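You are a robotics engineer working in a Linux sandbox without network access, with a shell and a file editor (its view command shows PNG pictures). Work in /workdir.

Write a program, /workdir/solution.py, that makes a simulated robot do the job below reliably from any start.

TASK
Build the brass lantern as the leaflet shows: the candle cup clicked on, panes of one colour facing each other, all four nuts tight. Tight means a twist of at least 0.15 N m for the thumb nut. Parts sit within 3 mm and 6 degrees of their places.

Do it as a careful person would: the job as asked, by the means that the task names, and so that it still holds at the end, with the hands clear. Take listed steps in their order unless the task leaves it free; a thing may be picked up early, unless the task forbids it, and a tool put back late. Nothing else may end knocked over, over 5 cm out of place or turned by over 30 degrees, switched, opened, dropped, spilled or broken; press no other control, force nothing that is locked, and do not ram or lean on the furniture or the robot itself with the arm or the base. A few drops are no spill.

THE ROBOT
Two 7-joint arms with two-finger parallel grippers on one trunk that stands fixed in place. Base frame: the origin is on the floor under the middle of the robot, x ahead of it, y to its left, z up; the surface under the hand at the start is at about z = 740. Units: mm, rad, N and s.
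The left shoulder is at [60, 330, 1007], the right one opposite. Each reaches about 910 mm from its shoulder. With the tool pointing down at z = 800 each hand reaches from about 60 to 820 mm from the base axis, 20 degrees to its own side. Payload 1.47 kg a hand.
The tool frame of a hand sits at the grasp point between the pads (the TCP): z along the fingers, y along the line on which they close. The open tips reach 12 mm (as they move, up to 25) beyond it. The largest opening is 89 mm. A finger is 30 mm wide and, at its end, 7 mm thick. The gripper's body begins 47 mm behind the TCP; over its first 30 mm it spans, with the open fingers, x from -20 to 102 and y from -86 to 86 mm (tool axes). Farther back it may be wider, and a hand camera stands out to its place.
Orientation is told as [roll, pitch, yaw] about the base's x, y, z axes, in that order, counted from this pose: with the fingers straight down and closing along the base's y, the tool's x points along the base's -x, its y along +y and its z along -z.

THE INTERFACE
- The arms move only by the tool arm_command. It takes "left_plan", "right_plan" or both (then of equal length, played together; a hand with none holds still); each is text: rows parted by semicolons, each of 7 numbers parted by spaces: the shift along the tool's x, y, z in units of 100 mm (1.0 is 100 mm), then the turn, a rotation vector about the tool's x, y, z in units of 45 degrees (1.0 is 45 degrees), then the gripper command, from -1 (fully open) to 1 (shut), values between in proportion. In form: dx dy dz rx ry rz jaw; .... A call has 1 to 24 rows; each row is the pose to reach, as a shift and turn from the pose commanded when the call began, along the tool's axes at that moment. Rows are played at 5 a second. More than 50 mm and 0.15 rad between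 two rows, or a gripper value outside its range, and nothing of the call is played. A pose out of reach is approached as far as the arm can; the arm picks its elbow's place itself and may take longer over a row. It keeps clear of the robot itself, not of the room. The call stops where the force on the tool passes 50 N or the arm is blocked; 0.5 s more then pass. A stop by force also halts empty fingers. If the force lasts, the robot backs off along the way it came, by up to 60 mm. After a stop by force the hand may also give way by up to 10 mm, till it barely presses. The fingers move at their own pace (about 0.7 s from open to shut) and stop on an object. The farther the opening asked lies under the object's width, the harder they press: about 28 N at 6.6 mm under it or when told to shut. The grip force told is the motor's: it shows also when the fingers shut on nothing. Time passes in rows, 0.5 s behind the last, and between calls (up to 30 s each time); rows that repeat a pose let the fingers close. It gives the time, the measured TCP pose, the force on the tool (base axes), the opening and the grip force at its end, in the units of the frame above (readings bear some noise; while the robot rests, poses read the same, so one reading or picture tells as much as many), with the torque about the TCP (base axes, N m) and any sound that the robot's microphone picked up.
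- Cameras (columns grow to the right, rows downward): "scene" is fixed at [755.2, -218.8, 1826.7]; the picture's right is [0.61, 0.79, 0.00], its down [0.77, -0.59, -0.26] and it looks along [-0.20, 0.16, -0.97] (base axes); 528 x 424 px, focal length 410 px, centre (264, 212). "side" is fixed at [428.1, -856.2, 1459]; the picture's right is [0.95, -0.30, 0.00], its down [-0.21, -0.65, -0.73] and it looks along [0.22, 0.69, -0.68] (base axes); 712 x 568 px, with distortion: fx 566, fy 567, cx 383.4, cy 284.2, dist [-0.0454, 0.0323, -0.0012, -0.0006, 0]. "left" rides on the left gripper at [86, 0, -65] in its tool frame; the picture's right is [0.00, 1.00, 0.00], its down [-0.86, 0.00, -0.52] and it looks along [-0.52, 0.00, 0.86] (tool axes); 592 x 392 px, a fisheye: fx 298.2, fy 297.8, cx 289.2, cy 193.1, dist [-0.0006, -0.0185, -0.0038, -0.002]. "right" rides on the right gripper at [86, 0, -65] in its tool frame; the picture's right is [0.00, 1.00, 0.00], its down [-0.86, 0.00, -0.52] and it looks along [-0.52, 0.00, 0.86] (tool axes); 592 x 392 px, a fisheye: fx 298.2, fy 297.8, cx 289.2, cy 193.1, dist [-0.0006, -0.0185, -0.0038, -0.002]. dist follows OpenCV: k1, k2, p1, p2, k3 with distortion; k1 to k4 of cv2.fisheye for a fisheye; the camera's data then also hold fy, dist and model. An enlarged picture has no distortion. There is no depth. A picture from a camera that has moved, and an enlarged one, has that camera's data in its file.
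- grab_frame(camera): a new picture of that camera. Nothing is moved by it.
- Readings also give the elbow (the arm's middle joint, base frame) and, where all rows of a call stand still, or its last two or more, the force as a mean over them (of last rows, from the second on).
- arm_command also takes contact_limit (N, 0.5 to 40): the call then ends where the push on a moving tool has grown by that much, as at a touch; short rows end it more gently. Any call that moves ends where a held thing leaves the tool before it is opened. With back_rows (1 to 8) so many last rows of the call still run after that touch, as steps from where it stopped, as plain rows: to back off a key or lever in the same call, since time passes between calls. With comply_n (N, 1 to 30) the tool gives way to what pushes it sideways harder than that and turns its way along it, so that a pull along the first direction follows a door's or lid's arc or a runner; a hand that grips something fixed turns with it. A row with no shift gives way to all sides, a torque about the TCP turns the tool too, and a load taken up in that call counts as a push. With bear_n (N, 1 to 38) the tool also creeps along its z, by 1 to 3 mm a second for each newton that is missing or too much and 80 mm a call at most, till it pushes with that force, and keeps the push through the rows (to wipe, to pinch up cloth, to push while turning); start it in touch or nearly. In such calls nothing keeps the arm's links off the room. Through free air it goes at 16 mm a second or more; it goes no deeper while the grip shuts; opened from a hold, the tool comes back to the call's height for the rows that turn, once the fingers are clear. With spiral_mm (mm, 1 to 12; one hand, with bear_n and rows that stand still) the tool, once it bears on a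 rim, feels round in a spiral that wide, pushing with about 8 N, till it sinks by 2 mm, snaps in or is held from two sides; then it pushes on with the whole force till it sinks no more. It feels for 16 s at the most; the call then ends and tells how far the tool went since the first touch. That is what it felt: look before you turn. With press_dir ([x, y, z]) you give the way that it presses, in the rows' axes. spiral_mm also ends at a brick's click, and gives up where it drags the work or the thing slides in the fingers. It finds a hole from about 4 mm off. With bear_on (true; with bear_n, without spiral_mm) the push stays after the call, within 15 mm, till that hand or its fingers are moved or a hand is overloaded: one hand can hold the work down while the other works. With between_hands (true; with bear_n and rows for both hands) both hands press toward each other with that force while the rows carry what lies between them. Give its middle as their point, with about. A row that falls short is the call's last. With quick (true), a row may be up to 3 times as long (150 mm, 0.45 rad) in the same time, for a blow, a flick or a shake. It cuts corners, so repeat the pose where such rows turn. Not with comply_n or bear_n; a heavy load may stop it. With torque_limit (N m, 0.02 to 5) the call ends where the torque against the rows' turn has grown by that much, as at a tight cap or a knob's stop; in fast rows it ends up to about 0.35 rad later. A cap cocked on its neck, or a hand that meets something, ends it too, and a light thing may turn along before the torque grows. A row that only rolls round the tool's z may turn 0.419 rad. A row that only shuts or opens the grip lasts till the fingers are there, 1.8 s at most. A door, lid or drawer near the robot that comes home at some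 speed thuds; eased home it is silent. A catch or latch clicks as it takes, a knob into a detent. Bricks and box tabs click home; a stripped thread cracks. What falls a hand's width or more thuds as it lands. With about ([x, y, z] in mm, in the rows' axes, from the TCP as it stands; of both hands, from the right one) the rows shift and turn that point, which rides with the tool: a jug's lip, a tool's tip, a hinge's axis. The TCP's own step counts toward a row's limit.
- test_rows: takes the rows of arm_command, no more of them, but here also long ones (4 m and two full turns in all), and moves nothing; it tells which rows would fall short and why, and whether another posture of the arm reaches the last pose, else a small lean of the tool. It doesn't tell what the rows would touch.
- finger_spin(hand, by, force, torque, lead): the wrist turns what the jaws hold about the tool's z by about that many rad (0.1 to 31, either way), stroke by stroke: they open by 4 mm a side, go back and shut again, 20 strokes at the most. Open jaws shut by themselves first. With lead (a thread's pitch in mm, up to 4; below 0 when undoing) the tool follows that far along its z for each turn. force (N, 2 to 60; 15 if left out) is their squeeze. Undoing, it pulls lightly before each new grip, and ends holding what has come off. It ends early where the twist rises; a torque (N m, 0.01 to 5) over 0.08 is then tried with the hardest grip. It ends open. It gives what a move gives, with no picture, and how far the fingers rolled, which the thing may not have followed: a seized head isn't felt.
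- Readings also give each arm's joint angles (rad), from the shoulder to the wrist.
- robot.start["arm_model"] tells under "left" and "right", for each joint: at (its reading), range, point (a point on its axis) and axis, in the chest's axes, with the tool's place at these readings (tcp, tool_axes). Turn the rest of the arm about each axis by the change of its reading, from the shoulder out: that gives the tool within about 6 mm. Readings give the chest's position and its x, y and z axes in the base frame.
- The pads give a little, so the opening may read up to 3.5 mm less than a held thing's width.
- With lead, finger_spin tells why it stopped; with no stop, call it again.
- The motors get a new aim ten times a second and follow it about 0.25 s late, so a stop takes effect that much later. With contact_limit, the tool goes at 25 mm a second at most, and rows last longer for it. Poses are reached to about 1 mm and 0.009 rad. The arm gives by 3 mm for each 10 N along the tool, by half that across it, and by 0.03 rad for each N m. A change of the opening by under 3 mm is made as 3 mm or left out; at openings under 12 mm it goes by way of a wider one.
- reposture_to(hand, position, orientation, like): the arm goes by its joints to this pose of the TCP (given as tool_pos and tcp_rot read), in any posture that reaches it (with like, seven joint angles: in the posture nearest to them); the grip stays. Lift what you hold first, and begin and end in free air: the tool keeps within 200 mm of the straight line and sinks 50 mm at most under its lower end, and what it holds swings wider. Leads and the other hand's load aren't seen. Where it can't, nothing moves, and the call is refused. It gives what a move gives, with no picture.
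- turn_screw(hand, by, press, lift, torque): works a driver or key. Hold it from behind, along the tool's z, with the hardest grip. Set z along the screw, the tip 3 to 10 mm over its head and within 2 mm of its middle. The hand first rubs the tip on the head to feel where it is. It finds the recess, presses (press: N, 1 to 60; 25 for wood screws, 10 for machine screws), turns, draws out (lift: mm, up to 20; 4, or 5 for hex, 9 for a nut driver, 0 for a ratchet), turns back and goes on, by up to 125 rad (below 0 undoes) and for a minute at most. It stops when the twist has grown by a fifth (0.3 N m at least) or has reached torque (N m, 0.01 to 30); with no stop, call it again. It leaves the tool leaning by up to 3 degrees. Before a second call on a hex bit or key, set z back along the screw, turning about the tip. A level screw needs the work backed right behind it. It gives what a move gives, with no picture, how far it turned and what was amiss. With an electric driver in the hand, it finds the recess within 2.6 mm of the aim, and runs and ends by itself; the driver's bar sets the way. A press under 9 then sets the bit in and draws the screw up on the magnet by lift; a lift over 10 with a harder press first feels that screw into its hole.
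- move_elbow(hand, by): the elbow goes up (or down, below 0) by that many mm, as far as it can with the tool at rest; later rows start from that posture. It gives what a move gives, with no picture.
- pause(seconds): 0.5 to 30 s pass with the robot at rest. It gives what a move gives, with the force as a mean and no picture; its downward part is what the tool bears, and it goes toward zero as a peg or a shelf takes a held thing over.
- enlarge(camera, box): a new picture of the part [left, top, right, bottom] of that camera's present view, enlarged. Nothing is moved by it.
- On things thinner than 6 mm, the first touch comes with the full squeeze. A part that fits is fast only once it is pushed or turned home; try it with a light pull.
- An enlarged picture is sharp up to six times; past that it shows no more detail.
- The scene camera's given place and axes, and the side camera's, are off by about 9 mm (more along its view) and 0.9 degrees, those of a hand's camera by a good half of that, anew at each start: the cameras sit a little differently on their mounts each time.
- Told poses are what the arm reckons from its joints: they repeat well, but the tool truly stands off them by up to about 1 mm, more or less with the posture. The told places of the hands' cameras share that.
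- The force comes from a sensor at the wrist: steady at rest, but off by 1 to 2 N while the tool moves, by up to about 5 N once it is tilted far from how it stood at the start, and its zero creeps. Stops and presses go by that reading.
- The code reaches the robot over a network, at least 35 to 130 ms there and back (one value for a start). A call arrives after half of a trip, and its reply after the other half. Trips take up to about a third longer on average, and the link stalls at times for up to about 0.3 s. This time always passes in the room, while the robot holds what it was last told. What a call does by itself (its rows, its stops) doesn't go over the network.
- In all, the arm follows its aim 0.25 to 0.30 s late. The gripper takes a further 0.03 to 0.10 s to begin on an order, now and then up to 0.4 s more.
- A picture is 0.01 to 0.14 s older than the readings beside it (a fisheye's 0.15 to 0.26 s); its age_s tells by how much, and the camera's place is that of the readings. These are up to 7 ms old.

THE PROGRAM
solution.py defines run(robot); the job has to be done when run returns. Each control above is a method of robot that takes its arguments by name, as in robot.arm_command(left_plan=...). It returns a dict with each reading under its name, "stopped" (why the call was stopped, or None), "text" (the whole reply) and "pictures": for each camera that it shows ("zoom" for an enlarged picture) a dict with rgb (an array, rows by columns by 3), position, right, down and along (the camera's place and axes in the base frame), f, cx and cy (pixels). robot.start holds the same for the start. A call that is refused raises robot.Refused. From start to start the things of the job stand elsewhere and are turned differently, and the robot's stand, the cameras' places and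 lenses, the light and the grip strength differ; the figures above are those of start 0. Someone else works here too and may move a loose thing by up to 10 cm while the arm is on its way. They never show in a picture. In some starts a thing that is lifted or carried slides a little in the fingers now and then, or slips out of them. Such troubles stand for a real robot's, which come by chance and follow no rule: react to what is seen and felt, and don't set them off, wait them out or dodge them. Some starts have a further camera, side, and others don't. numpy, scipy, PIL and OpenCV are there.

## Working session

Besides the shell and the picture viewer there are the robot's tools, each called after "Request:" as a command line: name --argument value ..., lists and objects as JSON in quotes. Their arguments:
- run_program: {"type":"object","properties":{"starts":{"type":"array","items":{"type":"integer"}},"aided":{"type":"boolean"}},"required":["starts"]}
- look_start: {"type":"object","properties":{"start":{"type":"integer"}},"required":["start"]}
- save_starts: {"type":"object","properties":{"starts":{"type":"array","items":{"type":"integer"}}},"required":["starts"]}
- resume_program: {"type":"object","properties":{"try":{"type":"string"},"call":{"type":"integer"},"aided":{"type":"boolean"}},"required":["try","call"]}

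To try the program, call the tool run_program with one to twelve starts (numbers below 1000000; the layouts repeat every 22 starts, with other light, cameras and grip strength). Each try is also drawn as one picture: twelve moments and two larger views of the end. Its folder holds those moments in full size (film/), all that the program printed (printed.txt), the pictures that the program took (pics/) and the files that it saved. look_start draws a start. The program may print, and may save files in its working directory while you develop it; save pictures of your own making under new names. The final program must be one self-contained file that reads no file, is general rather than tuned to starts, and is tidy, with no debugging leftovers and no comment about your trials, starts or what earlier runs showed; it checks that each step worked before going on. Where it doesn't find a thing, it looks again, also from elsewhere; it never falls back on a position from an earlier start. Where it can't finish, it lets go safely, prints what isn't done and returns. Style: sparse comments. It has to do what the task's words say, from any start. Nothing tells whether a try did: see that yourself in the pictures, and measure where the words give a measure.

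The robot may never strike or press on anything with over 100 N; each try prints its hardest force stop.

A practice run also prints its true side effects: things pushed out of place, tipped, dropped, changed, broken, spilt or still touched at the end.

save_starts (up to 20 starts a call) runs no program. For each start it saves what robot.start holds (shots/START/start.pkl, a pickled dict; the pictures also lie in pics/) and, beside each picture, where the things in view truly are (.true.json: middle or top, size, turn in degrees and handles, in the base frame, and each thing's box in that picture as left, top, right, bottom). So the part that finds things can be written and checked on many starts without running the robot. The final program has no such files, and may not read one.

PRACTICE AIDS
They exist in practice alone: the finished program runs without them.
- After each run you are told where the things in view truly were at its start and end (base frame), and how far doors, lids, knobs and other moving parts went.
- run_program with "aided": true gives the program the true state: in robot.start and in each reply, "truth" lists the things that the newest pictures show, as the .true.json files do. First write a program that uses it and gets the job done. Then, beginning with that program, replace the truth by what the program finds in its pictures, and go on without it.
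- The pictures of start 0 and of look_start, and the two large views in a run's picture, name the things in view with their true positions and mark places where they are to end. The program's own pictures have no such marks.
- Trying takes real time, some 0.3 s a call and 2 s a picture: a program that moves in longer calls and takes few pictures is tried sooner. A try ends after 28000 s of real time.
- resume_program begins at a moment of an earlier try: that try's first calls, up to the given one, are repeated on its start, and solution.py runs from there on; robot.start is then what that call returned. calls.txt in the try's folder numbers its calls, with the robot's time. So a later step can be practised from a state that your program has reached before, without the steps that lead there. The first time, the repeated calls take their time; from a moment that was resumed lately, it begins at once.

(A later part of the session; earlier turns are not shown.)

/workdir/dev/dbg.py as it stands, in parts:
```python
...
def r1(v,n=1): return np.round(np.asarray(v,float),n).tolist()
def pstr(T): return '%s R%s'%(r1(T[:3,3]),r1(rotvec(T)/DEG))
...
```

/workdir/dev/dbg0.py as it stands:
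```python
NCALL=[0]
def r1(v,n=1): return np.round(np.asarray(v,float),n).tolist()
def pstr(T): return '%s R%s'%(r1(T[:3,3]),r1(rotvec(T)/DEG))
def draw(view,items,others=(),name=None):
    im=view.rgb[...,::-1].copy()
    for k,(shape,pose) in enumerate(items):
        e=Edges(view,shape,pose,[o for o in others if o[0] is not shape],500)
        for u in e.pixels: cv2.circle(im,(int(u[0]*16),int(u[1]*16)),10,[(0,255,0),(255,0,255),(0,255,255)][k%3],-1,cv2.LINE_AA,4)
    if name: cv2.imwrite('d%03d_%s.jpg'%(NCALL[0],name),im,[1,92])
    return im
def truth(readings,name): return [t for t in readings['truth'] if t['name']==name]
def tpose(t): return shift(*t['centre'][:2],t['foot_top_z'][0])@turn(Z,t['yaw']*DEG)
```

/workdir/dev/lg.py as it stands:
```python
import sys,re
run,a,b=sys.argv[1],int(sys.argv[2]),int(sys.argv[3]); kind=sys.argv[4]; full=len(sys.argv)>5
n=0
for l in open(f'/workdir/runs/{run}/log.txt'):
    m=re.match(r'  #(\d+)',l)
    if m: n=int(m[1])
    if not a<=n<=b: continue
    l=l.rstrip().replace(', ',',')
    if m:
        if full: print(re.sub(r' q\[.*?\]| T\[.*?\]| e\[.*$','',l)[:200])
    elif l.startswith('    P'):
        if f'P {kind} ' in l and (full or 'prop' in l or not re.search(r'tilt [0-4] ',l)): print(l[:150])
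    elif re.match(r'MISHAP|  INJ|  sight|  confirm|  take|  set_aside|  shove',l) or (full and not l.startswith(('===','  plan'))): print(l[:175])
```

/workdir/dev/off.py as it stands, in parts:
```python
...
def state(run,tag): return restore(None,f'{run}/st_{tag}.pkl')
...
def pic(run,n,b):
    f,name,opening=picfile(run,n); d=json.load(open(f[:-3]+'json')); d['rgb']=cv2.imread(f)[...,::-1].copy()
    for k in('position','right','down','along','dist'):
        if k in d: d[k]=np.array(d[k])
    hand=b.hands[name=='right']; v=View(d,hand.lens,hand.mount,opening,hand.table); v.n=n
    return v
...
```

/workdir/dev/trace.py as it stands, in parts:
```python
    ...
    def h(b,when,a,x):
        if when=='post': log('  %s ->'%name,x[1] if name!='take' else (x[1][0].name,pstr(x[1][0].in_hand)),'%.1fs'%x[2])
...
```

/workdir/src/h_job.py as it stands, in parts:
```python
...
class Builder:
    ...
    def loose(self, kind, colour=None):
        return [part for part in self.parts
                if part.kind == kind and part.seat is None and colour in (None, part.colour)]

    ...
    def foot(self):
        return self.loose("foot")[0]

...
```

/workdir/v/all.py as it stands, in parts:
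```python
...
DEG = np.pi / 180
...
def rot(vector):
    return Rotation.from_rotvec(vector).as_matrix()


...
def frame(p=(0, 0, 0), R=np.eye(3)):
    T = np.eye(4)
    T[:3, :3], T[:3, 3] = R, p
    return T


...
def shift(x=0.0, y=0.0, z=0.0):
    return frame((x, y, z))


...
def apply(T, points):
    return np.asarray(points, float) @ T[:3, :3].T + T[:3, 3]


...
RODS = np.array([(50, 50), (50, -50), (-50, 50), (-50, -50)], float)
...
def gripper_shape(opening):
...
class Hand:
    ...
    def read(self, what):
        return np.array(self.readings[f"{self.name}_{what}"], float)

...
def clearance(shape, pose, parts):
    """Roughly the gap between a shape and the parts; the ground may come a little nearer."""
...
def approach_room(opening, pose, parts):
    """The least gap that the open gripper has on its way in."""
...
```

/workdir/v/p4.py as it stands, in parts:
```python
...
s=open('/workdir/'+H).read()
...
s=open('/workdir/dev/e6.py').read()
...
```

```bash
cd /workdir; python3 dev/lg.py 020_start44 340 407 panel | head -20; echo; echo 49; python3 dev/lg.py 020_start49 300 570 panel | head -70
```

```text
    P panel brass  [650.8,55.9,749.3] 0.84 tilt 90 truth d[-0.2,-0.1,1.3] yaw -85.0 tilt 90 z[740.0,755.0]
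  sight panel [669.1,59.3,746.1] R[-61.0,-76.6,67.7] scores [0.85] truth d[0.1,1.6,-2.0] yaw -85.0 tilt 90 z[740.0,755.0]
  take -> ('left','[-10.9,-16.8,20.6] R[-48.9,94.4,94.4]') 20.5s
  set_aside -> None 36.6s
  sight panel [554.1,115.2,793.9] R[-64.2,-73.0,-63.6] scores [0.78] truth d[0.8,1.0,0.7] yaw 97.0 tilt 90 z[749.0,837.0]
  take -> ('left','[-27.0,0.0,15.6] R[0.0,90.0,0.0]') 11.7s
  set_aside -> None 21.3s
  sight panel [548.9,148.2,794.2] R[73.8,-64.6,73.8] scores [0.76] truth d[-0.0,-0.7,1.5] yaw 91.0 tilt 90 z[749.0,837.0]
  take -> ('left','[-26.6,0.0,10.9] R[0.0,80.0,0.0]') 14.1s
  set_aside -> None 23.6s
  sight panel [747.5,154.4,748.0] R[-0.3,-0.4,96.1] scores [0.8] truth d[0.3,1.4,-1.0] yaw -84.0 tilt 0 z[749.0,785.0]
  take -> ('left','[-2.4,0.0,42.5] R[0.0,175.0,0.0]') 6.5s
  confirm panel [0.61] best 0.61 [0.1,-0.8,-0.7] R[0.1,0.0,0.5] n [91,162] truth d[0.3,-1.3,0.3] yaw 49.0 tilt 0 z[764.0,800.0]

49
  confirm post [0.65] best 0.65 [-0.2,-0.4,-0.2] R[-0.1,-0.0,-0.3] n [225,458] truth d[-2.0,-0.9,0.9] yaw -52.0 tilt 0 z[764.0,874.0]
  sight panel [555.4,196.4,748.8] R[-0.0,-0.0,91.0] scores [0.79] truth d[0.4,2.4,-0.2] yaw -89.0 tilt 0 z[749.0,785.0]
  take -> ('left','[-0.0,0.0,42.6] R[0.0,180.0,0.0]') 14.2s
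  confirm panel [0.64] best 0.64 [0.5,-0.6,-0.8] R[0.2,0.1,0.0] n [48,171] truth d[1.1,0.1,0.6] yaw 38.0 tilt 0 z[764.0,800.0]
  sight panel [621.1,198.2,748.6] R[-0.2,-0.3,90.9] scores [0.77] truth d[0.1,2.2,-0.4] yaw -89.0 tilt 0 z[749.0,785.0]
  take -> ('left','[-0.0,0.0,42.6] R[0.0,180.0,0.0]') 11.1s
  confirm panel [0.39,0.45,0.45,0.36,0.26,0.27,0.29,0.28] best 0.45 [-0.5,0.9,1.6] R[-0.0,0.0,-0.2] n [103,200] truth d[0.4,2.7,0.6] yaw -52.0 tilt 0 z[764.0,800.0]
  sight panel [687.1,199.0,748.6] R[-0.2,-0.2,90.8] scores [0.79] truth d[1.0,2.0,-0.4] yaw -89.0 tilt 0 z[749.0,785.0]
  take -> ('left','[-0.0,0.0,42.6] R[0.0,180.0,0.0]') 31.2s
  INJECTED drop of panel [656.2,116.9,842.6]
MISHAP 354 try 1 the panel slipped out of the fingers
    P panel brass  [656.4,146.1,752.2] 0.74 tilt 90 truth d[0.4,1.1,1.2] yaw -75.0 tilt 90 z[749.0,752.0]
  sight panel [674.0,151.6,750.7] R[-61.3,-81.2,79.3] scores [0.73] truth d[0.6,1.9,-0.5] yaw -75.0 tilt 90 z[749.0,752.0]
MISHAP 370 try 2 the fingers met something beside the panel
    P panel brass  [656.3,146.3,752.3] 0.76 tilt 90 truth d[0.3,0.3,1.3] yaw -75.0 tilt 90 z[749.0,752.0]
  sight panel [638.9,142.2,750.4] R[61.5,79.2,81.4] scores [0.71] truth d[0.3,0.9,-0.3] yaw -75.0 tilt 90 z[749.0,752.0]
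MISHAP 384 try 3 the fingers met something beside the panel
    P panel brass  [656.5,146.4,752.6] 0.62 tilt 90 truth d[0.5,0.4,1.6] yaw -75.0 tilt 90 z[749.0,752.0]
  sight panel [639.1,142.2,750.3] R[61.6,79.4,81.3] scores [0.7] truth d[0.5,0.9,-0.4] yaw -75.0 tilt 90 z[749.0,752.0]
MISHAP 399 try 4 the fingers met something beside the panel
    P panel brass propped [656.8,146.4,753.8] 0.58 tilt 112 truth d[0.8,0.4,2.8] yaw -75.0 tilt 90 z[749.0,752.0]
  sight panel [752.9,200.2,748.8] R[-0.4,-0.4,90.8] scores [0.78] truth d[0.8,2.2,-0.2] yaw -89.0 tilt 0 z[749.0,785.0]
  take -> ('left','[2.4,0.0,42.5] R[-0.0,-175.0,0.0]') 20.6s
  confirm panel [0.46] best 0.46 [0.1,-0.3,0.7] R[0.1,0.1,0.3] n [40,190] truth d[0.4,0.2,1.3] yaw 38.0 tilt 0 z[764.0,800.0]
MISHAP 433 try 1 the panel had to be pushed free
    P panel brass  [653.8,165.8,752.5] 0.67 tilt 90 truth d[0.8,0.8,1.5] yaw -78.0 tilt 90 z[749.0,752.0]
MISHAP 446 try 2 the panel had to be pushed free
    P panel brass  [657.0,183.8,752.4] 0.70 tilt 90 truth d[1.0,0.8,1.4] yaw -79.0 tilt 90 z[749.0,752.0]
MISHAP 460 try 3 the panel had to be pushed free
    P panel brass  [653.4,202.1,752.4] 0.71 tilt 91 truth d[0.4,0.1,1.4] yaw -80.0 tilt 90 z[749.0,752.0]
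MISHAP 477 try 4 the panel had to be pushed free
    P panel brass  [650.1,221.2,752.2] 0.70 tilt 91 truth d[0.1,0.2,1.2] yaw -80.0 tilt 90 z[749.0,752.0]
MISHAP 486 try 5 the panel can't be gripped or pushed
    P panel brass propped [650.2,221.3,752.6] 0.64 tilt 89 truth d[0.2,0.3,1.6] yaw -80.0 tilt 90 z[749.0,752.0]
MISHAP 495 try 6 the panel can't be gripped or pushed
    P panel brass  [650.1,221.4,752.6] 0.58 tilt 90 truth d[0.1,0.4,1.6] yaw -80.0 tilt 90 z[749.0,752.0]
MISHAP 504 try 7 the panel can't be gripped or pushed
    P panel brass propped [650.2,221.5,752.8] 0.53 tilt 89 truth d[0.2,0.5,1.8] yaw -80.0 tilt 90 z[749.0,752.0]
MISHAP 513 try 8 the panel can't be gripped or pushed
    P panel brass  [650.0,221.7,752.6] 0.47 tilt 91 truth d[0.0,0.7,1.6] yaw -80.0 tilt 90 z[749.0,752.0]
MISHAP 522 try 9 the panel can't be gripped or pushed
    P panel brass propped [650.1,221.5,752.5] 0.41 tilt 90 truth d[0.1,0.5,1.5] yaw -80.0 tilt 90 z[749.0,752.0]
MISHAP 531 try 10 the panel can't be gripped or pushed
    P panel brass  [650.1,221.6,752.2] 0.35 tilt 91 truth d[0.1,0.6,1.2] yaw -80.0 tilt 90 z[749.0,752.0]
MISHAP 540 try 11 the panel can't be gripped or pushed
    P panel brass propped [650.1,221.7,752.5] 0.29 tilt 90 truth d[0.1,0.7,1.5] yaw -80.0 tilt 90 z[749.0,752.0]
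MISHAP 549 try 12 the panel can't be gripped or pushed
    P panel brass  [650.1,221.6,752.3] 0.24 tilt 90 truth d[0.1,0.6,1.3] yaw -80.0 tilt 90 z[749.0,752.0]
MISHAP 558 try 13 the panel can't be gripped or pushed
    P panel brass propped [647.8,235.3,752.9] 0.45 tilt 89 truth d[-2.2,14.3,1.9] yaw -80.0 tilt 90 z[749.0,752.0]
```

```bash
cd /workdir; echo 50; python3 dev/lg.py 020_start50 200 330 panel | head -30; echo 46;  python3 dev/lg.py 020_start46 438 650 pane | head -60
```

```text
50
  set_aside -> None 38.0s
  sight panel [656.4,171.5,741.4] R[63.3,77.0,75.7] scores [0.83] truth d[0.1,0.6,-0.6] yaw -80.0 tilt 90 z[740.0,743.0]
  take -> ('left','[-13.8,18.0,25.2] R[41.6,101.0,-100.9]') 9.8s
  set_aside -> None 29.8s
  sight panel [536.8,285.7,793.7] R[-70.9,-68.9,-72.5] scores [0.68] truth d[0.8,0.7,0.7] yaw 86.0 tilt 90 z[749.0,837.0]
  take -> ('left','[10.4,-0.0,36.3] R[169.1,0.0,-61.6]') 12.0s
MISHAP 226 try 2 the panel met something on its way down
  take -> ('left','[11.1,-0.1,36.9] R[-169.3,0.3,61.0]') 0.1s
MISHAP 231 try 3 the panel met something on its way down
  take -> ('left','[11.9,-0.0,39.1] R[-169.7,0.2,60.0]') 0.0s
MISHAP 236 try 4 the panel met something on its way down
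  take -> ('left','[12.6,-0.0,38.6] R[169.8,-0.3,-59.8]') 0.0s
MISHAP 241 try 5 the panel met something on its way down
  take -> ('left','[13.1,-0.0,38.0] R[169.8,-0.3,-59.6]') 0.0s
MISHAP 246 try 6 the panel met something on its way down
  take -> ('left','[13.3,-0.1,36.0] R[169.7,-0.4,-59.9]') 0.0s
MISHAP 251 try 7 the panel met something on its way down
  take -> ('left','[13.5,-0.1,36.9] R[169.9,-0.4,-59.5]') 0.0s
MISHAP 256 try 8 the panel met something on its way down
  take -> ('left','[14.2,-0.1,38.5] R[-170.1,0.4,58.7]') 0.0s
MISHAP 261 try 9 the panel met something on its way down
  take -> ('left','[14.5,-0.1,38.2] R[-170.2,0.5,58.6]') 0.0s
MISHAP 266 try 10 the panel met something on its way down
  take -> ('left','[15.0,-0.1,38.6] R[-170.2,0.5,58.4]') 0.0s
MISHAP 271 try 11 the panel met something on its way down
  take -> ('left','[15.0,-0.1,38.4] R[-170.3,0.5,58.2]') 0.0s
MISHAP 276 try 12 the panel met something on its way down
  take -> ('left','[15.1,-0.2,38.3] R[-170.4,0.6,57.5]') 0.0s
MISHAP 281 try 13 the panel met something on its way down
  take -> ('left','[14.9,-0.1,38.5] R[-170.6,0.5,57.3]') 0.0s
46
  sight pane [612.7,363.8,748.2] R[2.2,2.1,86.0] scores [0.71] truth d[-0.5,-0.4,-0.9] yaw -94.0 tilt 3 z[749.0,822.0]
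  take -> ('left','[0.0,-0.0,72.6] R[180.0,0.0,0.0]') 12.7s
  INJECTED drop of pane [593.3,110.9,902.9]
MISHAP 450 try 1 the pane slipped out of the fingers
    P pane blue  [613.7,123.5,742.3] 0.78 tilt 90 truth d[-0.3,-0.5,0.3] yaw -171.0 tilt 90 z[740.0,743.0]
  sight pane [619.2,88.1,742.2] R[-89.7,-7.8,7.0] scores [0.73] truth d[-0.7,-0.4,0.2] yaw -171.0 tilt 90 z[740.0,743.0]
MISHAP 466 try 2 the fingers met something beside the pane
    P pane blue  [613.8,123.6,742.2] 0.77 tilt 90 truth d[-0.2,-0.4,0.2] yaw -171.0 tilt 90 z[740.0,743.0]
  sight pane [620.2,88.0,741.4] R[-89.9,-7.0,7.9] scores [0.65] truth d[0.3,-0.5,-0.6] yaw -171.0 tilt 90 z[740.0,743.0]
MISHAP 481 try 3 the fingers met something beside the pane
    P pane blue  [613.7,123.5,742.1] 0.79 tilt 90 truth d[-0.3,-0.5,0.1] yaw -171.0 tilt 90 z[740.0,743.0]
  sight pane [607.6,158.9,741.9] R[89.8,7.0,7.8] scores [0.72] truth d[-0.5,-0.6,-0.0] yaw -171.0 tilt 90 z[740.0,743.0]
MISHAP 497 try 4 the fingers met something beside the pane
    P pane blue  [613.8,123.6,742.0] 0.65 tilt 90 truth d[-0.2,-0.4,-0.0] yaw -171.0 tilt 90 z[740.0,743.0]
  sight pane [607.5,158.9,742.2] R[89.8,7.1,7.8] scores [0.71] truth d[-0.6,-0.6,0.2] yaw -171.0 tilt 90 z[740.0,743.0]
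MISHAP 512 try 5 the fingers met something beside the pane
    P pane blue  [613.8,123.5,742.1] 0.53 tilt 90 truth d[-0.2,-0.5,0.1] yaw -171.0 tilt 90 z[740.0,743.0]
  sight pane [607.6,158.8,742.1] R[89.8,7.0,7.8] scores [0.71] truth d[-0.6,-0.7,0.1] yaw -171.0 tilt 90 z[740.0,743.0]
MISHAP 527 try 6 the fingers met something beside the pane
    P pane blue  [613.9,123.6,742.1] 0.42 tilt 90 truth d[-0.1,-0.4,0.1] yaw -171.0 tilt 90 z[740.0,743.0]
  sight pane [619.3,88.0,741.9] R[-89.8,-7.9,7.0] scores [0.71] truth d[-0.6,-0.5,-0.1] yaw -171.0 tilt 90 z[740.0,743.0]
MISHAP 542 try 7 the fingers met something beside the pane
    P pane blue  [613.8,123.6,741.9] 0.42 tilt 90 truth d[-0.2,-0.4,-0.1] yaw -171.0 tilt 90 z[740.0,743.0]
  sight pane [619.3,87.9,742.0] R[-89.8,-7.8,7.0] scores [0.72] truth d[-0.6,-0.6,0.0] yaw -171.0 tilt 90 z[740.0,743.0]
MISHAP 557 try 8 the fingers met something beside the pane
    P pane blue  [613.7,123.6,742.1] 0.43 tilt 90 truth d[-0.3,-0.4,0.1] yaw -171.0 tilt 90 z[740.0,743.0]
  sight pane [606.9,159.7,741.7] R[90.1,7.1,7.8] scores [0.74] truth d[-1.2,0.1,-0.5] yaw -171.0 tilt 90 z[740.0,743.0]
MISHAP 572 try 9 the fingers met something beside the pane
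    P pane blue  [614.0,123.6,742.0] 0.29 tilt 90 truth d[-0.0,-0.4,-0.0] yaw -171.0 tilt 90 z[740.0,743.0]
  sight pane [608.9,159.3,742.8] R[-10.9,122.7,-122.8] scores [0.66] truth d[0.8,-0.2,0.8] yaw -171.0 tilt 90 z[740.0,743.0]
  take -> ('left','[13.7,-35.8,15.6] R[-20.3,-116.4,-116.5]') 15.9s
  set_aside -> None 30.5s
  sight pane [728.4,104.9,742.9] R[63.0,-77.5,-74.8] scores [0.75] truth d[-0.1,1.1,0.7] yaw -100.0 tilt 90 z[740.0,743.0]
  take -> ('left','[3.0,-36.2,33.4] R[-84.8,-35.1,-35.4]') 13.3s
  set_aside -> None 28.4s
  sight pane [537.1,213.1,793.8] R[-66.5,70.7,66.8] scores [0.78] truth d[0.3,1.0,0.9] yaw -126.0 tilt 90 z[749.0,837.0]
  take -> ('left','[53.0,0.0,51.2] R[-0.0,-130.0,0.0]') 10.8s
  set_aside -> None 24.6s
  sight pane [538.9,248.7,748.6] R[-2.3,-2.1,86.1] scores [0.71] truth d[0.1,-1.2,-0.5] yaw 86.0 tilt 3 z[749.0,822.0]
  take -> ('left','[0.0,-0.0,72.6] R[180.0,0.0,0.0]') 13.6s
```

```bash
cd /workdir; python3 dev/lg.py 020_start46 452 468 pane f | grep -v "    P" | head -30; python3 dev/lg.py 020_start49 364 372 panel f | grep -v "    P"| head -30; python3 dev/lg.py 020_start50 219 228 panel f | head -30; ls runs/020_start46/d46* runs/020_start49/d36* runs/020_start50/d22*
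```

```text
  #452 971s/1116 l arm_c n4  -> [593.7,111.7,941.7] F[0.4,-0.2,-0.8] op18.9/0.0 
  #453 976s/1119 l arm_c n15  -> [582.4,92.7,946.8] F[0.1,0.1,-0.7] op88.4/0.0 
  #454 979s/1122 l arm_c n14  -> [572.4,77.8,950.0] F[-0.1,-0.3,-1.1] op88.4/0.0 
  #456 984s/1126 l arm_c n19  -> [598.5,103.3,954.6] F[0.4,-0.6,-0.7] op88.4/0.1 
  #458 988s/1132 l arm_c n21  -> [602.4,113.1,934.6] F[1.3,-0.8,-0.2] op88.4/0.2 
  #460 993s/1136 l arm_c n19  -> [601.6,149.5,949.7] F[0.4,-0.9,-0.6] op88.4/0.1 
  lantern [571.4,6.4,740.7] R[-0.0,-0.0,-19.4] score 0.46 step [-0.4,-0.2,1.0] [-0.03,-0.04,0.05] truth d[-0.2,-0.6,-0.3] yaw 71.0 tilt 0 z[740.0,892.0]
  register post 1.8s
    missing []
  !! take the pane can't be taken to its place
  #462 1000s/1145 l arm_c n18  -> [628.8,125.4,816.7] F[0.2,-0.8,-0.1] op79.6/0.1 
  sight pane [619.2,88.1,742.2] R[-89.7,-7.8,7.0] scores [0.73] truth d[-0.7,-0.4,0.2] yaw -171.0 tilt 90 z[740.0,743.0]
  #464 1001s/1148 l arm_c n2  -> [628.4,127.1,801.5] F[2.2,1.9,-0.6] op79.2/0.1 
  #465 1002s/1150 l arm_c n8 {'contact_limit': 4} -> [628.3,126.7,795.5] F[0.8,0.4,-0.7] op79.2/0.1 ['stopped in row 1']
  feel -> 33.63495402727915 1.8s
  #466 1003s/1151 l arm_c n2  -> [628.1,127.7,817.6] F[2.8,1.4,-0.5] op79.2/0.1 
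  !! take the fingers met something beside the pane
  !! set_aside the fingers met something beside the pane
MISHAP 466 try 2 the fingers met something beside the pane
  #467 1005s/1154 l arm_c n7  -> [626.3,124.5,923.0] F[0.4,-0.3,-0.5] op79.6/0.0 
  #468 1009s/1156 l arm_c n15  -> [608.0,106.1,926.0] F[0.4,-0.7,-0.6] op88.4/0.1 
  #365 876s/1051 l arm_c n23  -> [654.5,168.9,859.0] F[-0.2,-0.2,0.4] op51.5/0.1 
  #366 881s/1055 l arm_c n23  -> [649.5,179.6,817.3] F[0.6,-0.8,10.5] op51.5/0.1 
  sight panel [674.0,151.6,750.7] R[-61.3,-81.2,79.3] scores [0.73] truth d[0.6,1.9,-0.5] yaw -75.0 tilt 90 z[749.0,752.0]
  #368 882s/1057 l arm_c n2  -> [651.8,167.5,805.5] F[0.5,-0.9,9.6] op51.5/0.1 
  #369 884s/1059 l arm_c n8 {'contact_limit': 4} -> [653.9,149.8,786.6] F[-0.6,-0.8,2.1] op51.5/0.0 ['stopped in row 5']
  feel -> 16.719807026516513 2.2s
  #370 885s/1061 l arm_c n3  -> [647.5,177.2,812.5] F[-0.1,-3.4,5.2] op51.5/0.0 
  !! take the fingers met something beside the panel
  !! set_aside the fingers met something beside the panel
MISHAP 370 try 2 the fingers met something beside the panel
  #371 890s/1065 l arm_c n22  -> [638.4,116.0,908.4] F[-0.3,0.2,-0.3] op88.3/0.0 
  #219 459s/549 l arm_c n2  -> [539.2,350.9,834.4] F[-0.3,0.0,-0.3] op32.8/0.1 
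  #220 462s/552 l arm_c n8 {'contact_limit': 4} -> [539.3,321.3,810.3] F[0.0,1.7,2.3] op32.8/0.0 
  feel -> 1.6966289816372782 2.2s
  #221 463s/553 l arm_c n1  -> [537.7,320.8,810.1] F[-2.4,1.6,3.5] op3.2/19.6 
  take -> ('left','[10.4,-0.0,36.3] R[169.1,0.0,-61.6]') 12.0s
  #222 464s/554 l arm_c n3  -> [538.6,319.6,844.1] F[0.1,0.2,-0.9] op3.2/19.4 
  #223 469s/560 l arm_c n23  -> [534.4,288.3,810.9] F[-0.2,0.1,-0.8] op3.2/19.4 
  load score [0.61,0.63] step [0.86,-0.04,0.62] [-0.04,-0.35,-0.16] doubt [1.24,0.13,1.23] [0.23,1.41,0.23]
  rack score 0.57 step [2.9,-1.0,0.3] [0.0,-0.0,-0.37] doubt [0.05,0.3,0.11]
  #225 470s/564 l arm_c n2  -> [537.4,287.3,804.8] F[-0.4,-0.1,-0.6] op3.2/19.1 
  #226 472s/566 l arm_c n9 {'contact_limit': np.int64(7)} -> [537.3,286.2,796.3] F[-0.3,-0.3,0.1] op3.2/19.3 ['stopped in row 6']
  feel -> 15.45049779205264 1.9s
  !! set_aside the panel met something on its way down
MISHAP 226 try 2 the panel met something on its way down
  #227 474s/567 l arm_c n4  -> [536.9,286.9,818.0] F[-0.4,0.1,-0.7] op3.2/19.3 
  !! take the panel can't be taken to its place
  take -> ('left','[11.1,-0.1,36.9] R[-169.3,0.3,61.0]') 0.1s
  #228 475s/569 l arm_c n5  -> [537.3,287.5,813.0] F[-0.3,0.1,-0.7] op3.2/19.3 
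  load score [0.76,0.64] step [1.17,0.01,1.99] [-0.0,-0.7,0.04] doubt [1.23,0.13,1.29] [0.23,1.4,0.21]
  rack score 0.57 step [-0.0,0.1,0.2] [-0.01,0.0,0.01] doubt [0.05,0.28,0.1]
runs/020_start46/d463_pane.jpg
runs/020_start49/d364_lantern0.jpg
runs/020_start49/d364_lantern1.jpg
runs/020_start49/d364_lantern2.jpg
runs/020_start49/d364_lantern3.jpg
runs/020_start49/d367_panel.jpg
runs/020_start50/d224_load0.jpg
runs/020_start50/d229_load0.jpg
```

```bash
cd /workdir; grep -E "^MISHAP|INJ" runs/020_start51/log.txt | cut -c1-130; grep -E "^MISHAP|INJ" runs/020_start45/log.txt runs/020_start47/log.txt -h| cut -c1-130;  grep -E "^MISHAP|INJ" runs/020_start49/log.txt runs/020_start46/log.txt -h| awk '$2<230 || /cup/' | cut -c1-130
```

```text
  INJECTED drop of candle [582.6, -135.2, 958.7]
MISHAP 79 try 1 the candle slipped out of the fingers
  INJECTED drop of post [626.8, -204.7, 988.1]
MISHAP 118 try 1 the post slipped out of the fingers
  INJECTED drop of panel [635.4, 74.9, 913.4]
MISHAP 243 try 1 the panel slipped out of the fingers
MISHAP 256 try 2 the left hand was stopped: stopped in row 14 (left hand): the force on the tool passed its limit at 50 N (the rea
MISHAP 262 try 3 the fingers met something beside the panel
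MISHAP 264 try 4 the left hand was stopped: fell short
MISHAP 289 try 1 the left hand was stopped: stopped in row 20 (left hand): the force on the tool passed its limit at 50 N (the rea
MISHAP 295 try 2 the fingers met something beside the panel
MISHAP 296 try 3 the left hand was stopped: fell short
MISHAP 299 try 4 the left hand was stopped: stopped in row 7 (left hand): the force on the tool passed its limit at 50 N (the read
MISHAP 301 try 5 the left hand was stopped: stopped in row 7 (left hand): the force on the tool passed its limit at 50 N (the read
MISHAP 307 try 6 the fingers met something beside the panel
MISHAP 308 try 7 the left hand was stopped: fell short
MISHAP 312 try 8 the panel had to be pushed free
MISHAP 325 try 9 the left hand was stopped: stopped in row 13 (left hand): the force on the tool passed its limit at 50 N (the rea
MISHAP 327 try 10 the left hand was stopped: stopped in row 6 (left hand): the force on the tool passed its limit at 50 N (the rea
MISHAP 333 try 11 the fingers met something beside the panel
MISHAP 334 try 12 the left hand was stopped: fell short
MISHAP 362 try 13 the panel slipped out of the fingers
  INJECTED drop of pane [545.9, 236.5, 872.4]
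MISHAP 430 try 1 the pane slipped out of the fingers
MISHAP 507 try 1 the pane had to be pushed free
MISHAP 541 try 2 the left hand was stopped: fell short
MISHAP 543 try 3 the left hand was stopped: fell short
MISHAP 549 try 4 the lantern is not where it was
MISHAP 564 try 5 the lantern is not where it was
MISHAP 579 try 6 the lantern is not where it was
MISHAP 594 try 7 the lantern is not where it was
MISHAP 609 try 8 the lantern is not where it was
MISHAP 624 try 9 the lantern is not where it was
MISHAP 639 try 10 the lantern is not where it was
MISHAP 654 try 11 the lantern is not where it was
MISHAP 669 try 12 the lantern is not where it was
MISHAP 684 try 13 the lantern is not where it was
MISHAP 702 try 1 the rack is not where it was
MISHAP 712 try 2 the pane can't be gripped
MISHAP 721 try 3 the pane slipped out of the fingers
MISHAP 84 try 1 the fingers missed the nut
MISHAP 102 try 1 the cup can't be gripped or pushed
MISHAP 121 try 2 the cup slipped out of the fingers
MISHAP 153 try 1 the candle can't be gripped or pushed
  INJECTED drop of panel [534.4, 35.5, 948.4]
MISHAP 256 try 1 the panel slipped out of the fingers
MISHAP 278 try 2 the fingers missed the panel
  INJECTED drop of panel [541.2, 187.2, 813.2]
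MISHAP 417 try 1 the panel slipped out of the fingers
  INJECTED drop of pane [541.5, 180.8, 872.5]
MISHAP 489 try 1 the pane slipped out of the fingers
MISHAP 528 try 2 the pane met something on its way down
MISHAP 533 try 3 the pane met something on its way down
MISHAP 538 try 4 the pane met something on its way down
MISHAP 543 try 5 the pane met something on its way down
  INJECTED drop of nut [611.6, -242.9, 833.9]
MISHAP 714 try 1 the nut slipped out of the fingers
  INJECTED drop of nut [571.0, -541.4, 835.5]
MISHAP 752 try 1 the nut slipped out of the fingers
MISHAP 62 try 1 the fingers met something beside the cup
MISHAP 63 try 2 the right hand was stopped: fell short
MISHAP 69 try 3 the fingers met something beside the cup
MISHAP 84 try 4 the fingers met something beside the cup
MISHAP 99 try 5 the fingers met something beside the cup
  INJECTED drop of candle [566.1, -39.0, 978.5]
MISHAP 138 try 1 the candle slipped out of the fingers
MISHAP 154 try 2 the fingers met something beside the candle
  INJECTED drop of post [555.8, -31.1, 1026.5]
MISHAP 223 try 1 the post slipped out of the fingers
  INJECTED drop of pane [611.9, 369.7, 855.7]
MISHAP 378 try 1 the pane slipped out of the fingers
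  INJECTED drop of roof [598.9, -88.8, 994.6]
MISHAP 461 try 1 the roof slipped out of the fingers
MISHAP 474 try 2 the roof is not where it was
  INJECTED drop of nut [676.1, -470.6, 833.4]
MISHAP 559 try 1 the nut slipped out of the fingers
  INJECTED drop of nut [784.5, -259.7, 834.1]
MISHAP 623 try 1 the nut slipped out of the fingers
  INJECTED drop of cup [569.2, 7.3, 945.5]
MISHAP 49 try 1 the cup slipped out of the fingers
MISHAP 84 try 2 the fingers missed the cup
MISHAP 101 try 3 the fingers missed the cup
MISHAP 118 try 4 the fingers missed the cup
MISHAP 135 try 5 the fingers missed the cup
MISHAP 148 try 6 the cup is not where it was
  INJECTED drop of cup [570.7, 6.8, 945.9]
MISHAP 49 try 1 the cup slipped out of the fingers
MISHAP 69 try 2 the fingers missed the cup
MISHAP 87 try 3 the fingers missed the cup
MISHAP 105 try 4 the fingers missed the cup
MISHAP 226 try 1 the post slipped out of the fingers
```

```bash
cd /workdir; python3 dev/lg.py 020_start47 50 66 cup f | cut -c1-190| head -50; grep "plan" runs/020_start47/log.txt | head -4 | cut -c1-250; ls runs/020_start47/d0*
```

```text
  #51 149s/159 r arm_c n2  -> [647.3,69.0,930.3] F[0.0,-0.1,-0.1] op30.0/0.1 
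  #52 152s/161 r arm_c n2 {'contact_limit': 4} -> [655.3,73.4,876.3] F[0.2,-0.2,0.2] op30.0/0.0 
  feel -> 0.4021621684418832 1.8s
  #53 153s/162 r arm_c n1  -> [655.4,73.4,876.4] F[0.0,-0.3,0.2] op6.1/27.3 
  #54 157s/166 r arm_c n17  -> [494.1,27.7,876.3] F[4.4,0.9,-0.1] op6.5/27.5 
  #55 158s/168 r arm_c n1  -> [494.1,27.7,876.4] F[0.3,0.0,0.0] op30.0/0.1 
  #56 160s/169 r arm_c n5  -> [481.7,20.9,950.8] F[0.3,0.0,0.0] op30.0/0.1 
  lantern [565.8,20.4,740.1] R[0.2,0.0,37.2] score 0.65 step [-0.0,0.1,0.0] [0.16,-0.03,0.01] truth d[-1.1,0.2,0.1] yaw -143.0 tilt 0 z[740.0,892.0]
STEP 0 fit_next ()
DROP planned cup 14
  #58 166s/178 r arm_c n12  -> [586.2,-103.7,852.1] F[1.7,-1.7,9.9] op43.7/1.2 
  sight cup [586.7,-101.0,749.5] R[0.0,0.1,0.0] scores [0.65] truth d[-1.3,0.0,1.0] yaw -10.0 tilt 0 z[749.0,776.0]
  #60 167s/180 r arm_c n2  -> [589.1,-103.6,848.5] F[0.8,-4.8,26.7] op45.2/5.4 
  #61 168s/181 r arm_c n8 {'contact_limit': 4} -> [589.6,-103.4,847.9] F[0.1,-0.2,0.2] op43.3/0.0 ['stopped in row 1']
  feel -> 58.420196362199434 0.8s
  #62 169s/182 r arm_c n2  -> [585.0,-107.5,849.7] F[3.2,-4.1,7.4] op42.9/0.0 
  !! take the fingers met something beside the cup
MISHAP 62 try 1 the fingers met something beside the cup
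  #63 171s/183 r arm_c n6  -> [581.2,-103.3,925.7] F[0.2,-0.1,0.0] op43.3/0.2 
  !! recover the right hand was stopped: fell short
MISHAP 63 try 2 the right hand was stopped: fell short
  #64 172s/184 r arm_c n3  -> [581.1,-103.1,931.2] F[0.2,-0.2,-0.2] op43.3/0.1 
  #65 179s/189 r arm_c n23  -> [583.9,-95.6,844.0] F[0.3,-0.2,0.1] op43.3/0.0 
  sight cup [586.8,-100.3,749.5] R[0.0,0.0,0.0] scores [0.62] truth d[-1.2,0.7,1.0] yaw -10.0 tilt 0 z[749.0,776.0]
  plan left nut [522.9, -246.1, 761.9] ('cost 2.25', '[-4.9, 18.4, 29.0] R[104.3, -80.0, 60.2]', 41, 'pick', [10.16, 1.17, -0.94, 0.61], [0.49, 0.21, -0.84], 'place', [41.03, 0.84, 1.97, 1.44], [0.87, -0.0, -0.5]) 0.2s
  plan right nut [522.9, -246.1, 761.9] ('cost 2.32', '[0.0, 19.0, 29.0] R[90.7, -90.7, 52.4]', 41, 'pick', [321.56, 0.31, -1.43, 1.5], [0.33, 0.36, -0.87], 'place', [101.06, 1.48, 2.49, 0.87], [0.0, 0.87, -0.5]) 0.3s
DROP planned cup 14
  plan left cup [587.6, -101.1, 763.7] ('cost 0.11', '[-0.9, 1.6, 39.8] R[153.6, -88.7, 6.7]', 43, 'pick', [63.03, 0.91, -0.42, 0.07], [0.03, -0.09, -1.0], 'place', [152.88, 0.7, -0.12, 0.01], [0.07, -0.05, -1.0]) 1.8s
runs/020_start47/d035_nut.jpg
runs/020_start47/d043_load0.jpg
runs/020_start47/d059_cup.jpg
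runs/020_start47/d066_cup.jpg
runs/020_start47/d081_cup.jpg
runs/020_start47/d096_cup.jpg
```

```bash
cd /workdir; python3 dev/lg.py 020_start45 24 156 cup  | cut -c1-190| head -50; grep -A20 -m1 "register post" runs/020_start45/log.txt | cut -c1-120
```

```text
    P cup brass propped [901.3,-283.7,762.0] 0.44 tilt 86 truth d[357.3,-128.7,-0.0] yaw 163.0 tilt 0 z[749.0,776.0]
  sight nut [523.1,-327.3,762.5] R[89.3,16.7,16.4] scores [0.58,0.42,0.58,0.5]
  take -> ('right','[-13.8,-0.0,33.6] R[-97.5,97.5,-45.5]') 25.8s
  set_aside -> None 44.6s
  sight nut [536.5,-155.2,748.8] R[0.5,6.3,0.0] scores [0.54,0.45,0.46,0.46]
  sight nut [536.4,-154.0,748.5] R[0.1,9.0,-0.0] scores [0.5,0.5,0.39,0.41]
MISHAP 84 try 1 the fingers missed the nut
    P cup brass propped [901.3,-283.7,762.0] 0.44 tilt 86 truth d[358.3,-131.7,-0.0] yaw 162.0 tilt 0 z[749.0,776.0]
MISHAP 102 try 1 the cup can't be gripped or pushed
  sight cup [541.8,-151.7,749.4] R[-0.0,0.0,0.0] scores [0.63] truth d[-1.2,0.3,0.9] yaw 162.0 tilt 0 z[749.0,776.0]
  sight cup [542.1,-151.6,749.4] R[-0.0,0.1,0.0] scores [0.63] truth d[-0.9,0.4,0.9] yaw 162.0 tilt 0 z[749.0,776.0]
  take -> ('right','[0.0,-0.0,39.9] R[173.9,46.6,0.0]') 29.4s
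MISHAP 121 try 2 the cup slipped out of the fingers
  sight cup [540.8,-151.4,749.4] R[0.0,0.0,-0.0] scores [0.64] truth d[-1.2,0.6,0.9] yaw 156.0 tilt 0 z[749.0,776.0]
  take -> ('right','[0.0,-0.0,39.9] R[173.9,46.6,0.0]') 16.7s
  confirm cup [0.5] best 0.50 [0.1,0.1,0.2] R[0.0,0.0,-0.0] n [268,229] truth d[-1.4,-0.5,-0.6] yaw 156.0 tilt 0 z[764.0,791.0]
MISHAP 153 try 1 the candle can't be gripped or pushed
  register post 32.0s
    P board wood  [644.0, -309.6, 762.5] 1.00 tilt 0 
    P rack wood  [644.9, 251.6, 751.5] 0.64 tilt 0 
    P foot brass  [690.6, -4.0, 815.9] 0.70 tilt 0 truth d[-1.4, 0.0, -0.1] yaw 44.0 tilt 0 z[740.0, 892.0]
    P roof brass  [680.9, -357.0, 786.4] 0.78 tilt 0 truth d[-1.1, 0.0, 0.4] yaw -113.0 tilt 0 z[749.0, 823.0]
    P post dark  [649.0, -243.3, 804.2] 0.83 tilt 0 truth d[-1.0, -0.3, 0.2] yaw -90.0 tilt 0 z[749.0, 859.0]
    P post dark  [718.9, -243.0, 803.7] 0.82 tilt 0 truth d[-1.1, -0.0, -0.3] yaw -90.0 tilt 0 z[749.0, 859.0]
    P post dark  [719.1, -177.0, 803.5] 0.81 tilt 0 truth d[-0.9, -0.0, -0.5] yaw -90.0 tilt 0 z[749.0, 859.0]
    P post dark  [649.1, -177.1, 803.4] 0.80 tilt 0 truth d[-0.9, -0.1, -0.6] yaw -90.0 tilt 0 z[749.0, 859.0]
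    P candle white  [604.2, -163.0, 778.9] 0.94 tilt 0 truth d[-0.8, -0.0, -0.1] yaw 134.0 tilt 0 z[749.0, 809.0]
    P pane blue  [746.6, 307.0, 785.0] 0.75 tilt 0 truth d[1.6, 0.0, 0.0] yaw -93.0 tilt 3 z[749.0, 822.0]
    P pane blue  [614.7, 313.0, 785.0] 0.64 tilt 0 truth d[-1.3, 0.0, 0.0] yaw -93.0 tilt 3 z[749.0, 822.0]
    P pane orange  [548.8, 316.0, 785.0] 0.83 tilt 0 truth d[1.8, -0.0, 0.0] yaw -93.0 tilt 3 z[749.0, 822.0]
    P pane orange  [680.6, 310.0, 785.0] 0.62 tilt 0 truth d[1.6, 0.0, 0.0] yaw -93.0 tilt 3 z[749.0, 822.0]
    P panel brass  [675.2, 190.1, 767.0] 0.65 tilt 0 truth d[0.2, 0.1, 0.0] yaw -93.0 tilt 0 z[749.0, 785.0]
    P panel brass  [741.1, 187.2, 767.0] 0.62 tilt 0 truth d[0.1, 0.2, 0.0] yaw -93.0 tilt 0 z[749.0, 785.0]
    P panel brass  [609.3, 193.1, 767.0] 0.62 tilt 0 truth d[0.3, 0.1, 0.0] yaw -93.0 tilt 0 z[749.0, 785.0]
    P panel brass  [543.3, 196.1, 767.0] 0.61 tilt 0 truth d[-0.7, 0.1, 0.0] yaw -93.0 tilt 0 z[749.0, 785.0]
    P cup brass  [543.2, -155.3, 762.5] 0.82 tilt 1 truth d[-0.8, -0.3, 0.5] yaw 163.0 tilt 0 z[749.0, 776.0]
    P nut brass  [529.0, -343.3, 761.7] 0.75 tilt 89 
    P nut brass  [545.2, -265.1, 761.4] 0.71 tilt 90 
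```

```bash
cd /workdir; grep -E "register post|P (cup|nut)|missing|=== saved" runs/020_start45/log.txt | head -30 | cut -c1-130; sed -n '/STEP 0 fit_next/,/#58/p' runs/020_start47/log.txt | head | cut -c1-300; ls runs/020_start45/pics | head -40 | tr '\n' ' '
```

```text
=== saved reg31 call 31 time 81.0 real 75 cpu 3 rss 211
  register post 32.0s
    P cup brass  [543.2, -155.3, 762.5] 0.82 tilt 1 truth d[-0.8, -0.3, 0.5] yaw 163.0 tilt 0 z[749.0, 776.0]
    P nut brass  [529.0, -343.3, 761.7] 0.75 tilt 89 
    P nut brass  [545.2, -265.1, 761.4] 0.71 tilt 90 
    P nut brass  [673.1, -497.8, 752.9] 0.63 tilt 89 
    missing [('nut', 'brass', 1)]
=== saved reg61 call 61 time 168.6 real 166 cpu 20 rss 313
  register post 36.7s
    P nut brass  [538.1, -157.2, 762.6] 0.89 tilt 36 
    P nut brass  [529.1, -343.4, 762.4] 0.75 tilt 90 
    P nut brass  [545.1, -265.3, 761.9] 0.73 tilt 90 
    P nut brass  [567.9, -511.7, 753.2] 0.71 tilt 89 
    P cup brass propped [901.3, -283.7, 762.0] 0.44 tilt 86 truth d[357.3, -128.7, -0.0] yaw 163.0 tilt 0 z[749.0, 776.0]
    missing []
=== saved sec0 call 61 time 168.6 real 202 cpu 48 rss 433
=== saved m84 call 84 time 242.5 real 268 cpu 52 rss 589
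=== saved reg93 call 93 time 262.1 real 288 cpu 52 rss 589
  register post 5.6s
    P nut brass  [567.9, -511.7, 753.2] 0.71 tilt 89 
    P cup brass propped [901.3, -283.7, 762.0] 0.44 tilt 86 truth d[358.3, -131.7, -0.0] yaw 162.0 tilt 0 z[749.0, 776.0]
    P nut brass  [589.2, -419.0, 766.1] 0.80 tilt 0 
    P nut brass  [542.8, -264.1, 761.7] 0.76 tilt 90 
    P nut brass  [676.6, -488.7, 752.3] 0.64 tilt 90 
    missing []
=== saved fet0 call 93 time 262.1 real 294 cpu 58 rss 589
=== saved fit0 call 102 time 283.5 real 319 cpu 58 rss 589
=== saved m102 call 102 time 283.5 real 320 cpu 59 rss 589
=== saved reg111 call 111 time 305.8 real 346 cpu 59 rss 589
  register post 17.0s
STEP 0 fit_next ()
=== saved fit0 call 57 time 160.0 real 171 cpu 23 rss 356
DROP planned cup 14
  plan left cup [587.6, -101.1, 763.7] ('cost 0.11', '[-0.9, 1.6, 39.8] R[153.6, -88.7, 6.7]', 43, 'pick', [63.03, 0.91, -0.42, 0.07], [0.03, -0.09, -1.0], 'place', [152.88, 0.7, -0.12, 0.01], [0.07, -0.05, -1.0]) 1.8s
  plan right cup [587.6, -101.1, 763.7] ('cost 0.10', '[-1.6, -0.9, 39.8] R[-172.5, -46.2, -7.5]', 43, 'pick', [166.59, 0.67, 0.12, 0.01], [0.06, 0.03, -1.0], 'place', [131.81, 0.74, 0.05, 0.01], [0.07, 0.06, -1.0]) 1.6s
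  #58 166s/178 r arm_c n12  -> [586.2, -103.7, 852.1] F[1.7, -1.7, 9.9] T[0.58, 0.37, 0.0] op43.7/1.2 q[0.6, 0.4, -0.2, 1.8, 0.1, 0.8, -0.2]  e[2.8, -0.3, 7.1][1.31, -0.02, 0.07]
000_left.json 000_left.png 000_right.json 000_right.png 000_scene.json 000_scene.png 000_side.json 000_side.png 009_left.json 009_left.png 013_left.json 013_left.png 015_left.json 015_left.png 019_left.json 019_left.png 022_left.json 022_left.png 026_right.json 026_right.png 029_right.json 029_right.png 031_right.json 031_right.png 035_right.json 035_right.png 038_right.json 038_right.png 042_right.json 042_right.png 048_left.json 048_left.png 052_left.json 052_left.png 054_left.json 054_left.png 058_left.json 058_left.png 061_left.json 061_left.png 
```

```bash
cd /workdir; cat > v/a.py <<'E'
exec(open('/workdir/dev/off.py').read())
b=state('020_start47','m62'); h=b.hands[1]
print(pstr(h.pose),pstr(b.foot.pose)); cup=b.loose('cup')[0]
g=frame([-1.6,-.9,39.8],rot(np.array([-172.5,-46.2,-7.5])*DEG))
for c in (cup.pose,):
    T=c@g; print(pstr(T),approach_room(43,T,b.parts),[round(clearance(gripper_shape(43),T@shift(z=-k),[b.foot]),1) for k in (0,20,40,55,70)])
T=h.pose
for rod in RODS: print(r1(apply(inv(T)@b.foot.pose,[*rod,152])))
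print(clearance(gripper_shape(43),T,[b.foot]))
v=pic('020_start47',59,b); print(pstr(v.tool))
for rod in RODS: print(r1(apply(inv(v.tool)@b.foot.pose,[*rod,152])))
print([ (r1(s[2].min(0)),r1(s[2].max(0))) for s in gripper_shape(43).solids])
E
python3 v/a.py; python3 dev/lg.py 020_start45 150 166 candle f | cut -c1-160 | grep -v "    P" | head; grep "plan.*candle" runs/020_start45/log.txt | head -12 | cut -c1-200
```

```text
[585.0, -107.5, 849.7] R[-172.3, -44.9, -7.7] [565.8, 20.4, 740.1] R[0.2, 0.0, 37.2]
[585.2, -101.9, 789.3] R[-172.4, -46.2, -7.4] 4.594719489862193 [np.float64(4.8), np.float64(4.7), np.float64(5.0), np.float64(5.4), np.float64(14.7)]
[91.6, -177.3, -33.0]
[105.5, -78.2, -32.2]
[-7.0, -163.4, -42.0]
[6.9, -64.4, -41.3]
10.391794087489181
[586.0, -103.5, 852.3] R[-171.7, -46.0, -6.1]
[90.4, -173.4, -30.0]
[102.9, -74.2, -30.6]
[-8.5, -161.0, -37.7]
[4.0, -61.8, -38.3]
[([-15.0, 21.5, -14.3], [15.0, 28.5, 23.7]), ([-9.0, 21.5, -14.3], [9.0, 34.5, 14.7]), ([-15.0, -28.5, -14.3], [15.0, -21.5, 23.7]), ([-9.0, -34.5, -14.3], [9.0, -21.5, 14.7]), ([-38.0, -51.0, -155.0], [38.0, 51.0, -47.0]), ([-87.8, -87.8, -300.0], [87.8, 87.8, -215.0]), ([-87.8, -87.8, -215.0], [87.8, 87.8, -190.0]), ([-44.3, -44.3, -190.0], [44.3, 44.3, -155.0]), ([72.0, -15.0, -102.0], [108.0, 15.0, -64.0]), ([32.0, -6.0, -128.0], [84.0, 6.0, -86.0])]
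  #150 411s/477 r arm_c n1  -> [571.6,0.7,798.7] F[0.2,0.0,0.0] op43.2/0.0 
  #151 413s/479 r arm_c n8  -> [571.6,0.3,928.8] F[0.2,-0.1,0.0] op43.2/0.1 
  lantern [569.5,0.5,739.9] R[0.0,0.0,44.0] score 0.70 step [-0.1,0.0,0.0] [0.03,0.02,0.03] truth d[-1.4,-0.5,-0.1] yaw 44.0 tilt 0 z[740.0,892.0]
  lantern [571.0,-0.2,740.1] R[-0.1,-0.2,43.9] score 0.67 step [0.3,-1.2,0.2] [-0.17,-0.15,-0.07] truth d[-1.4,-0.5,-0.1] yaw 44.0 tilt 0 z[740.0,892.0]
  confirm cup [0.5] best 0.50 [0.1,0.1,0.2] R[0.0,0.0,-0.0] n [268,229] truth d[-1.4,-0.5,-0.6] yaw 156.0 tilt 0 z[764.0,791.0]
STEP 1 fit_next ()
DROP planned candle 8
  !! take the candle can't be taken to its place
  !! take the candle can't be gripped
  !! set_aside the candle can't be gripped
DROP planned candle 8
  plan left candle [891.7, -189.6, 748.6] None 0.0s
  plan right candle [891.7, -189.6, 748.6] None 0.0s
  plan left candle [891.7, -189.6, 748.6] None 0.0s
  plan right candle [891.7, -189.6, 748.6] None 0.0s
  plan left candle [891.7, -189.6, 748.6] None 0.0s
  plan right candle [891.7, -189.6, 748.6] None 0.0s
  plan left candle [891.7, -189.6, 748.6] None 0.0s
  plan right candle [891.7, -189.6, 748.6] None 0.0s
  plan left candle [604.8, -163.6, 779.5] ('cost 0.15', '[-2.0, 1.1, 58.9] R[170.8, -45.8, 14.9]', 37, 'pick', [31.73, 0.94, 0.25, 0.05], [0.15, -0.08, -0.98], 'place', [158.75, 0.65, 0.04, 0.01], [0.
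  plan right candle [604.8, -163.6, 779.5] ('cost 0.02', '[-1.1, -0.3, 59.0] R[-177.6, -23.4, -7.8]', 37, 'pick', [176.44, 0.66, -0.04, 0.0], [0.09, 0.03, -1.0], 'place', [135.52, 0.8, -0.08, 0.01], [
```

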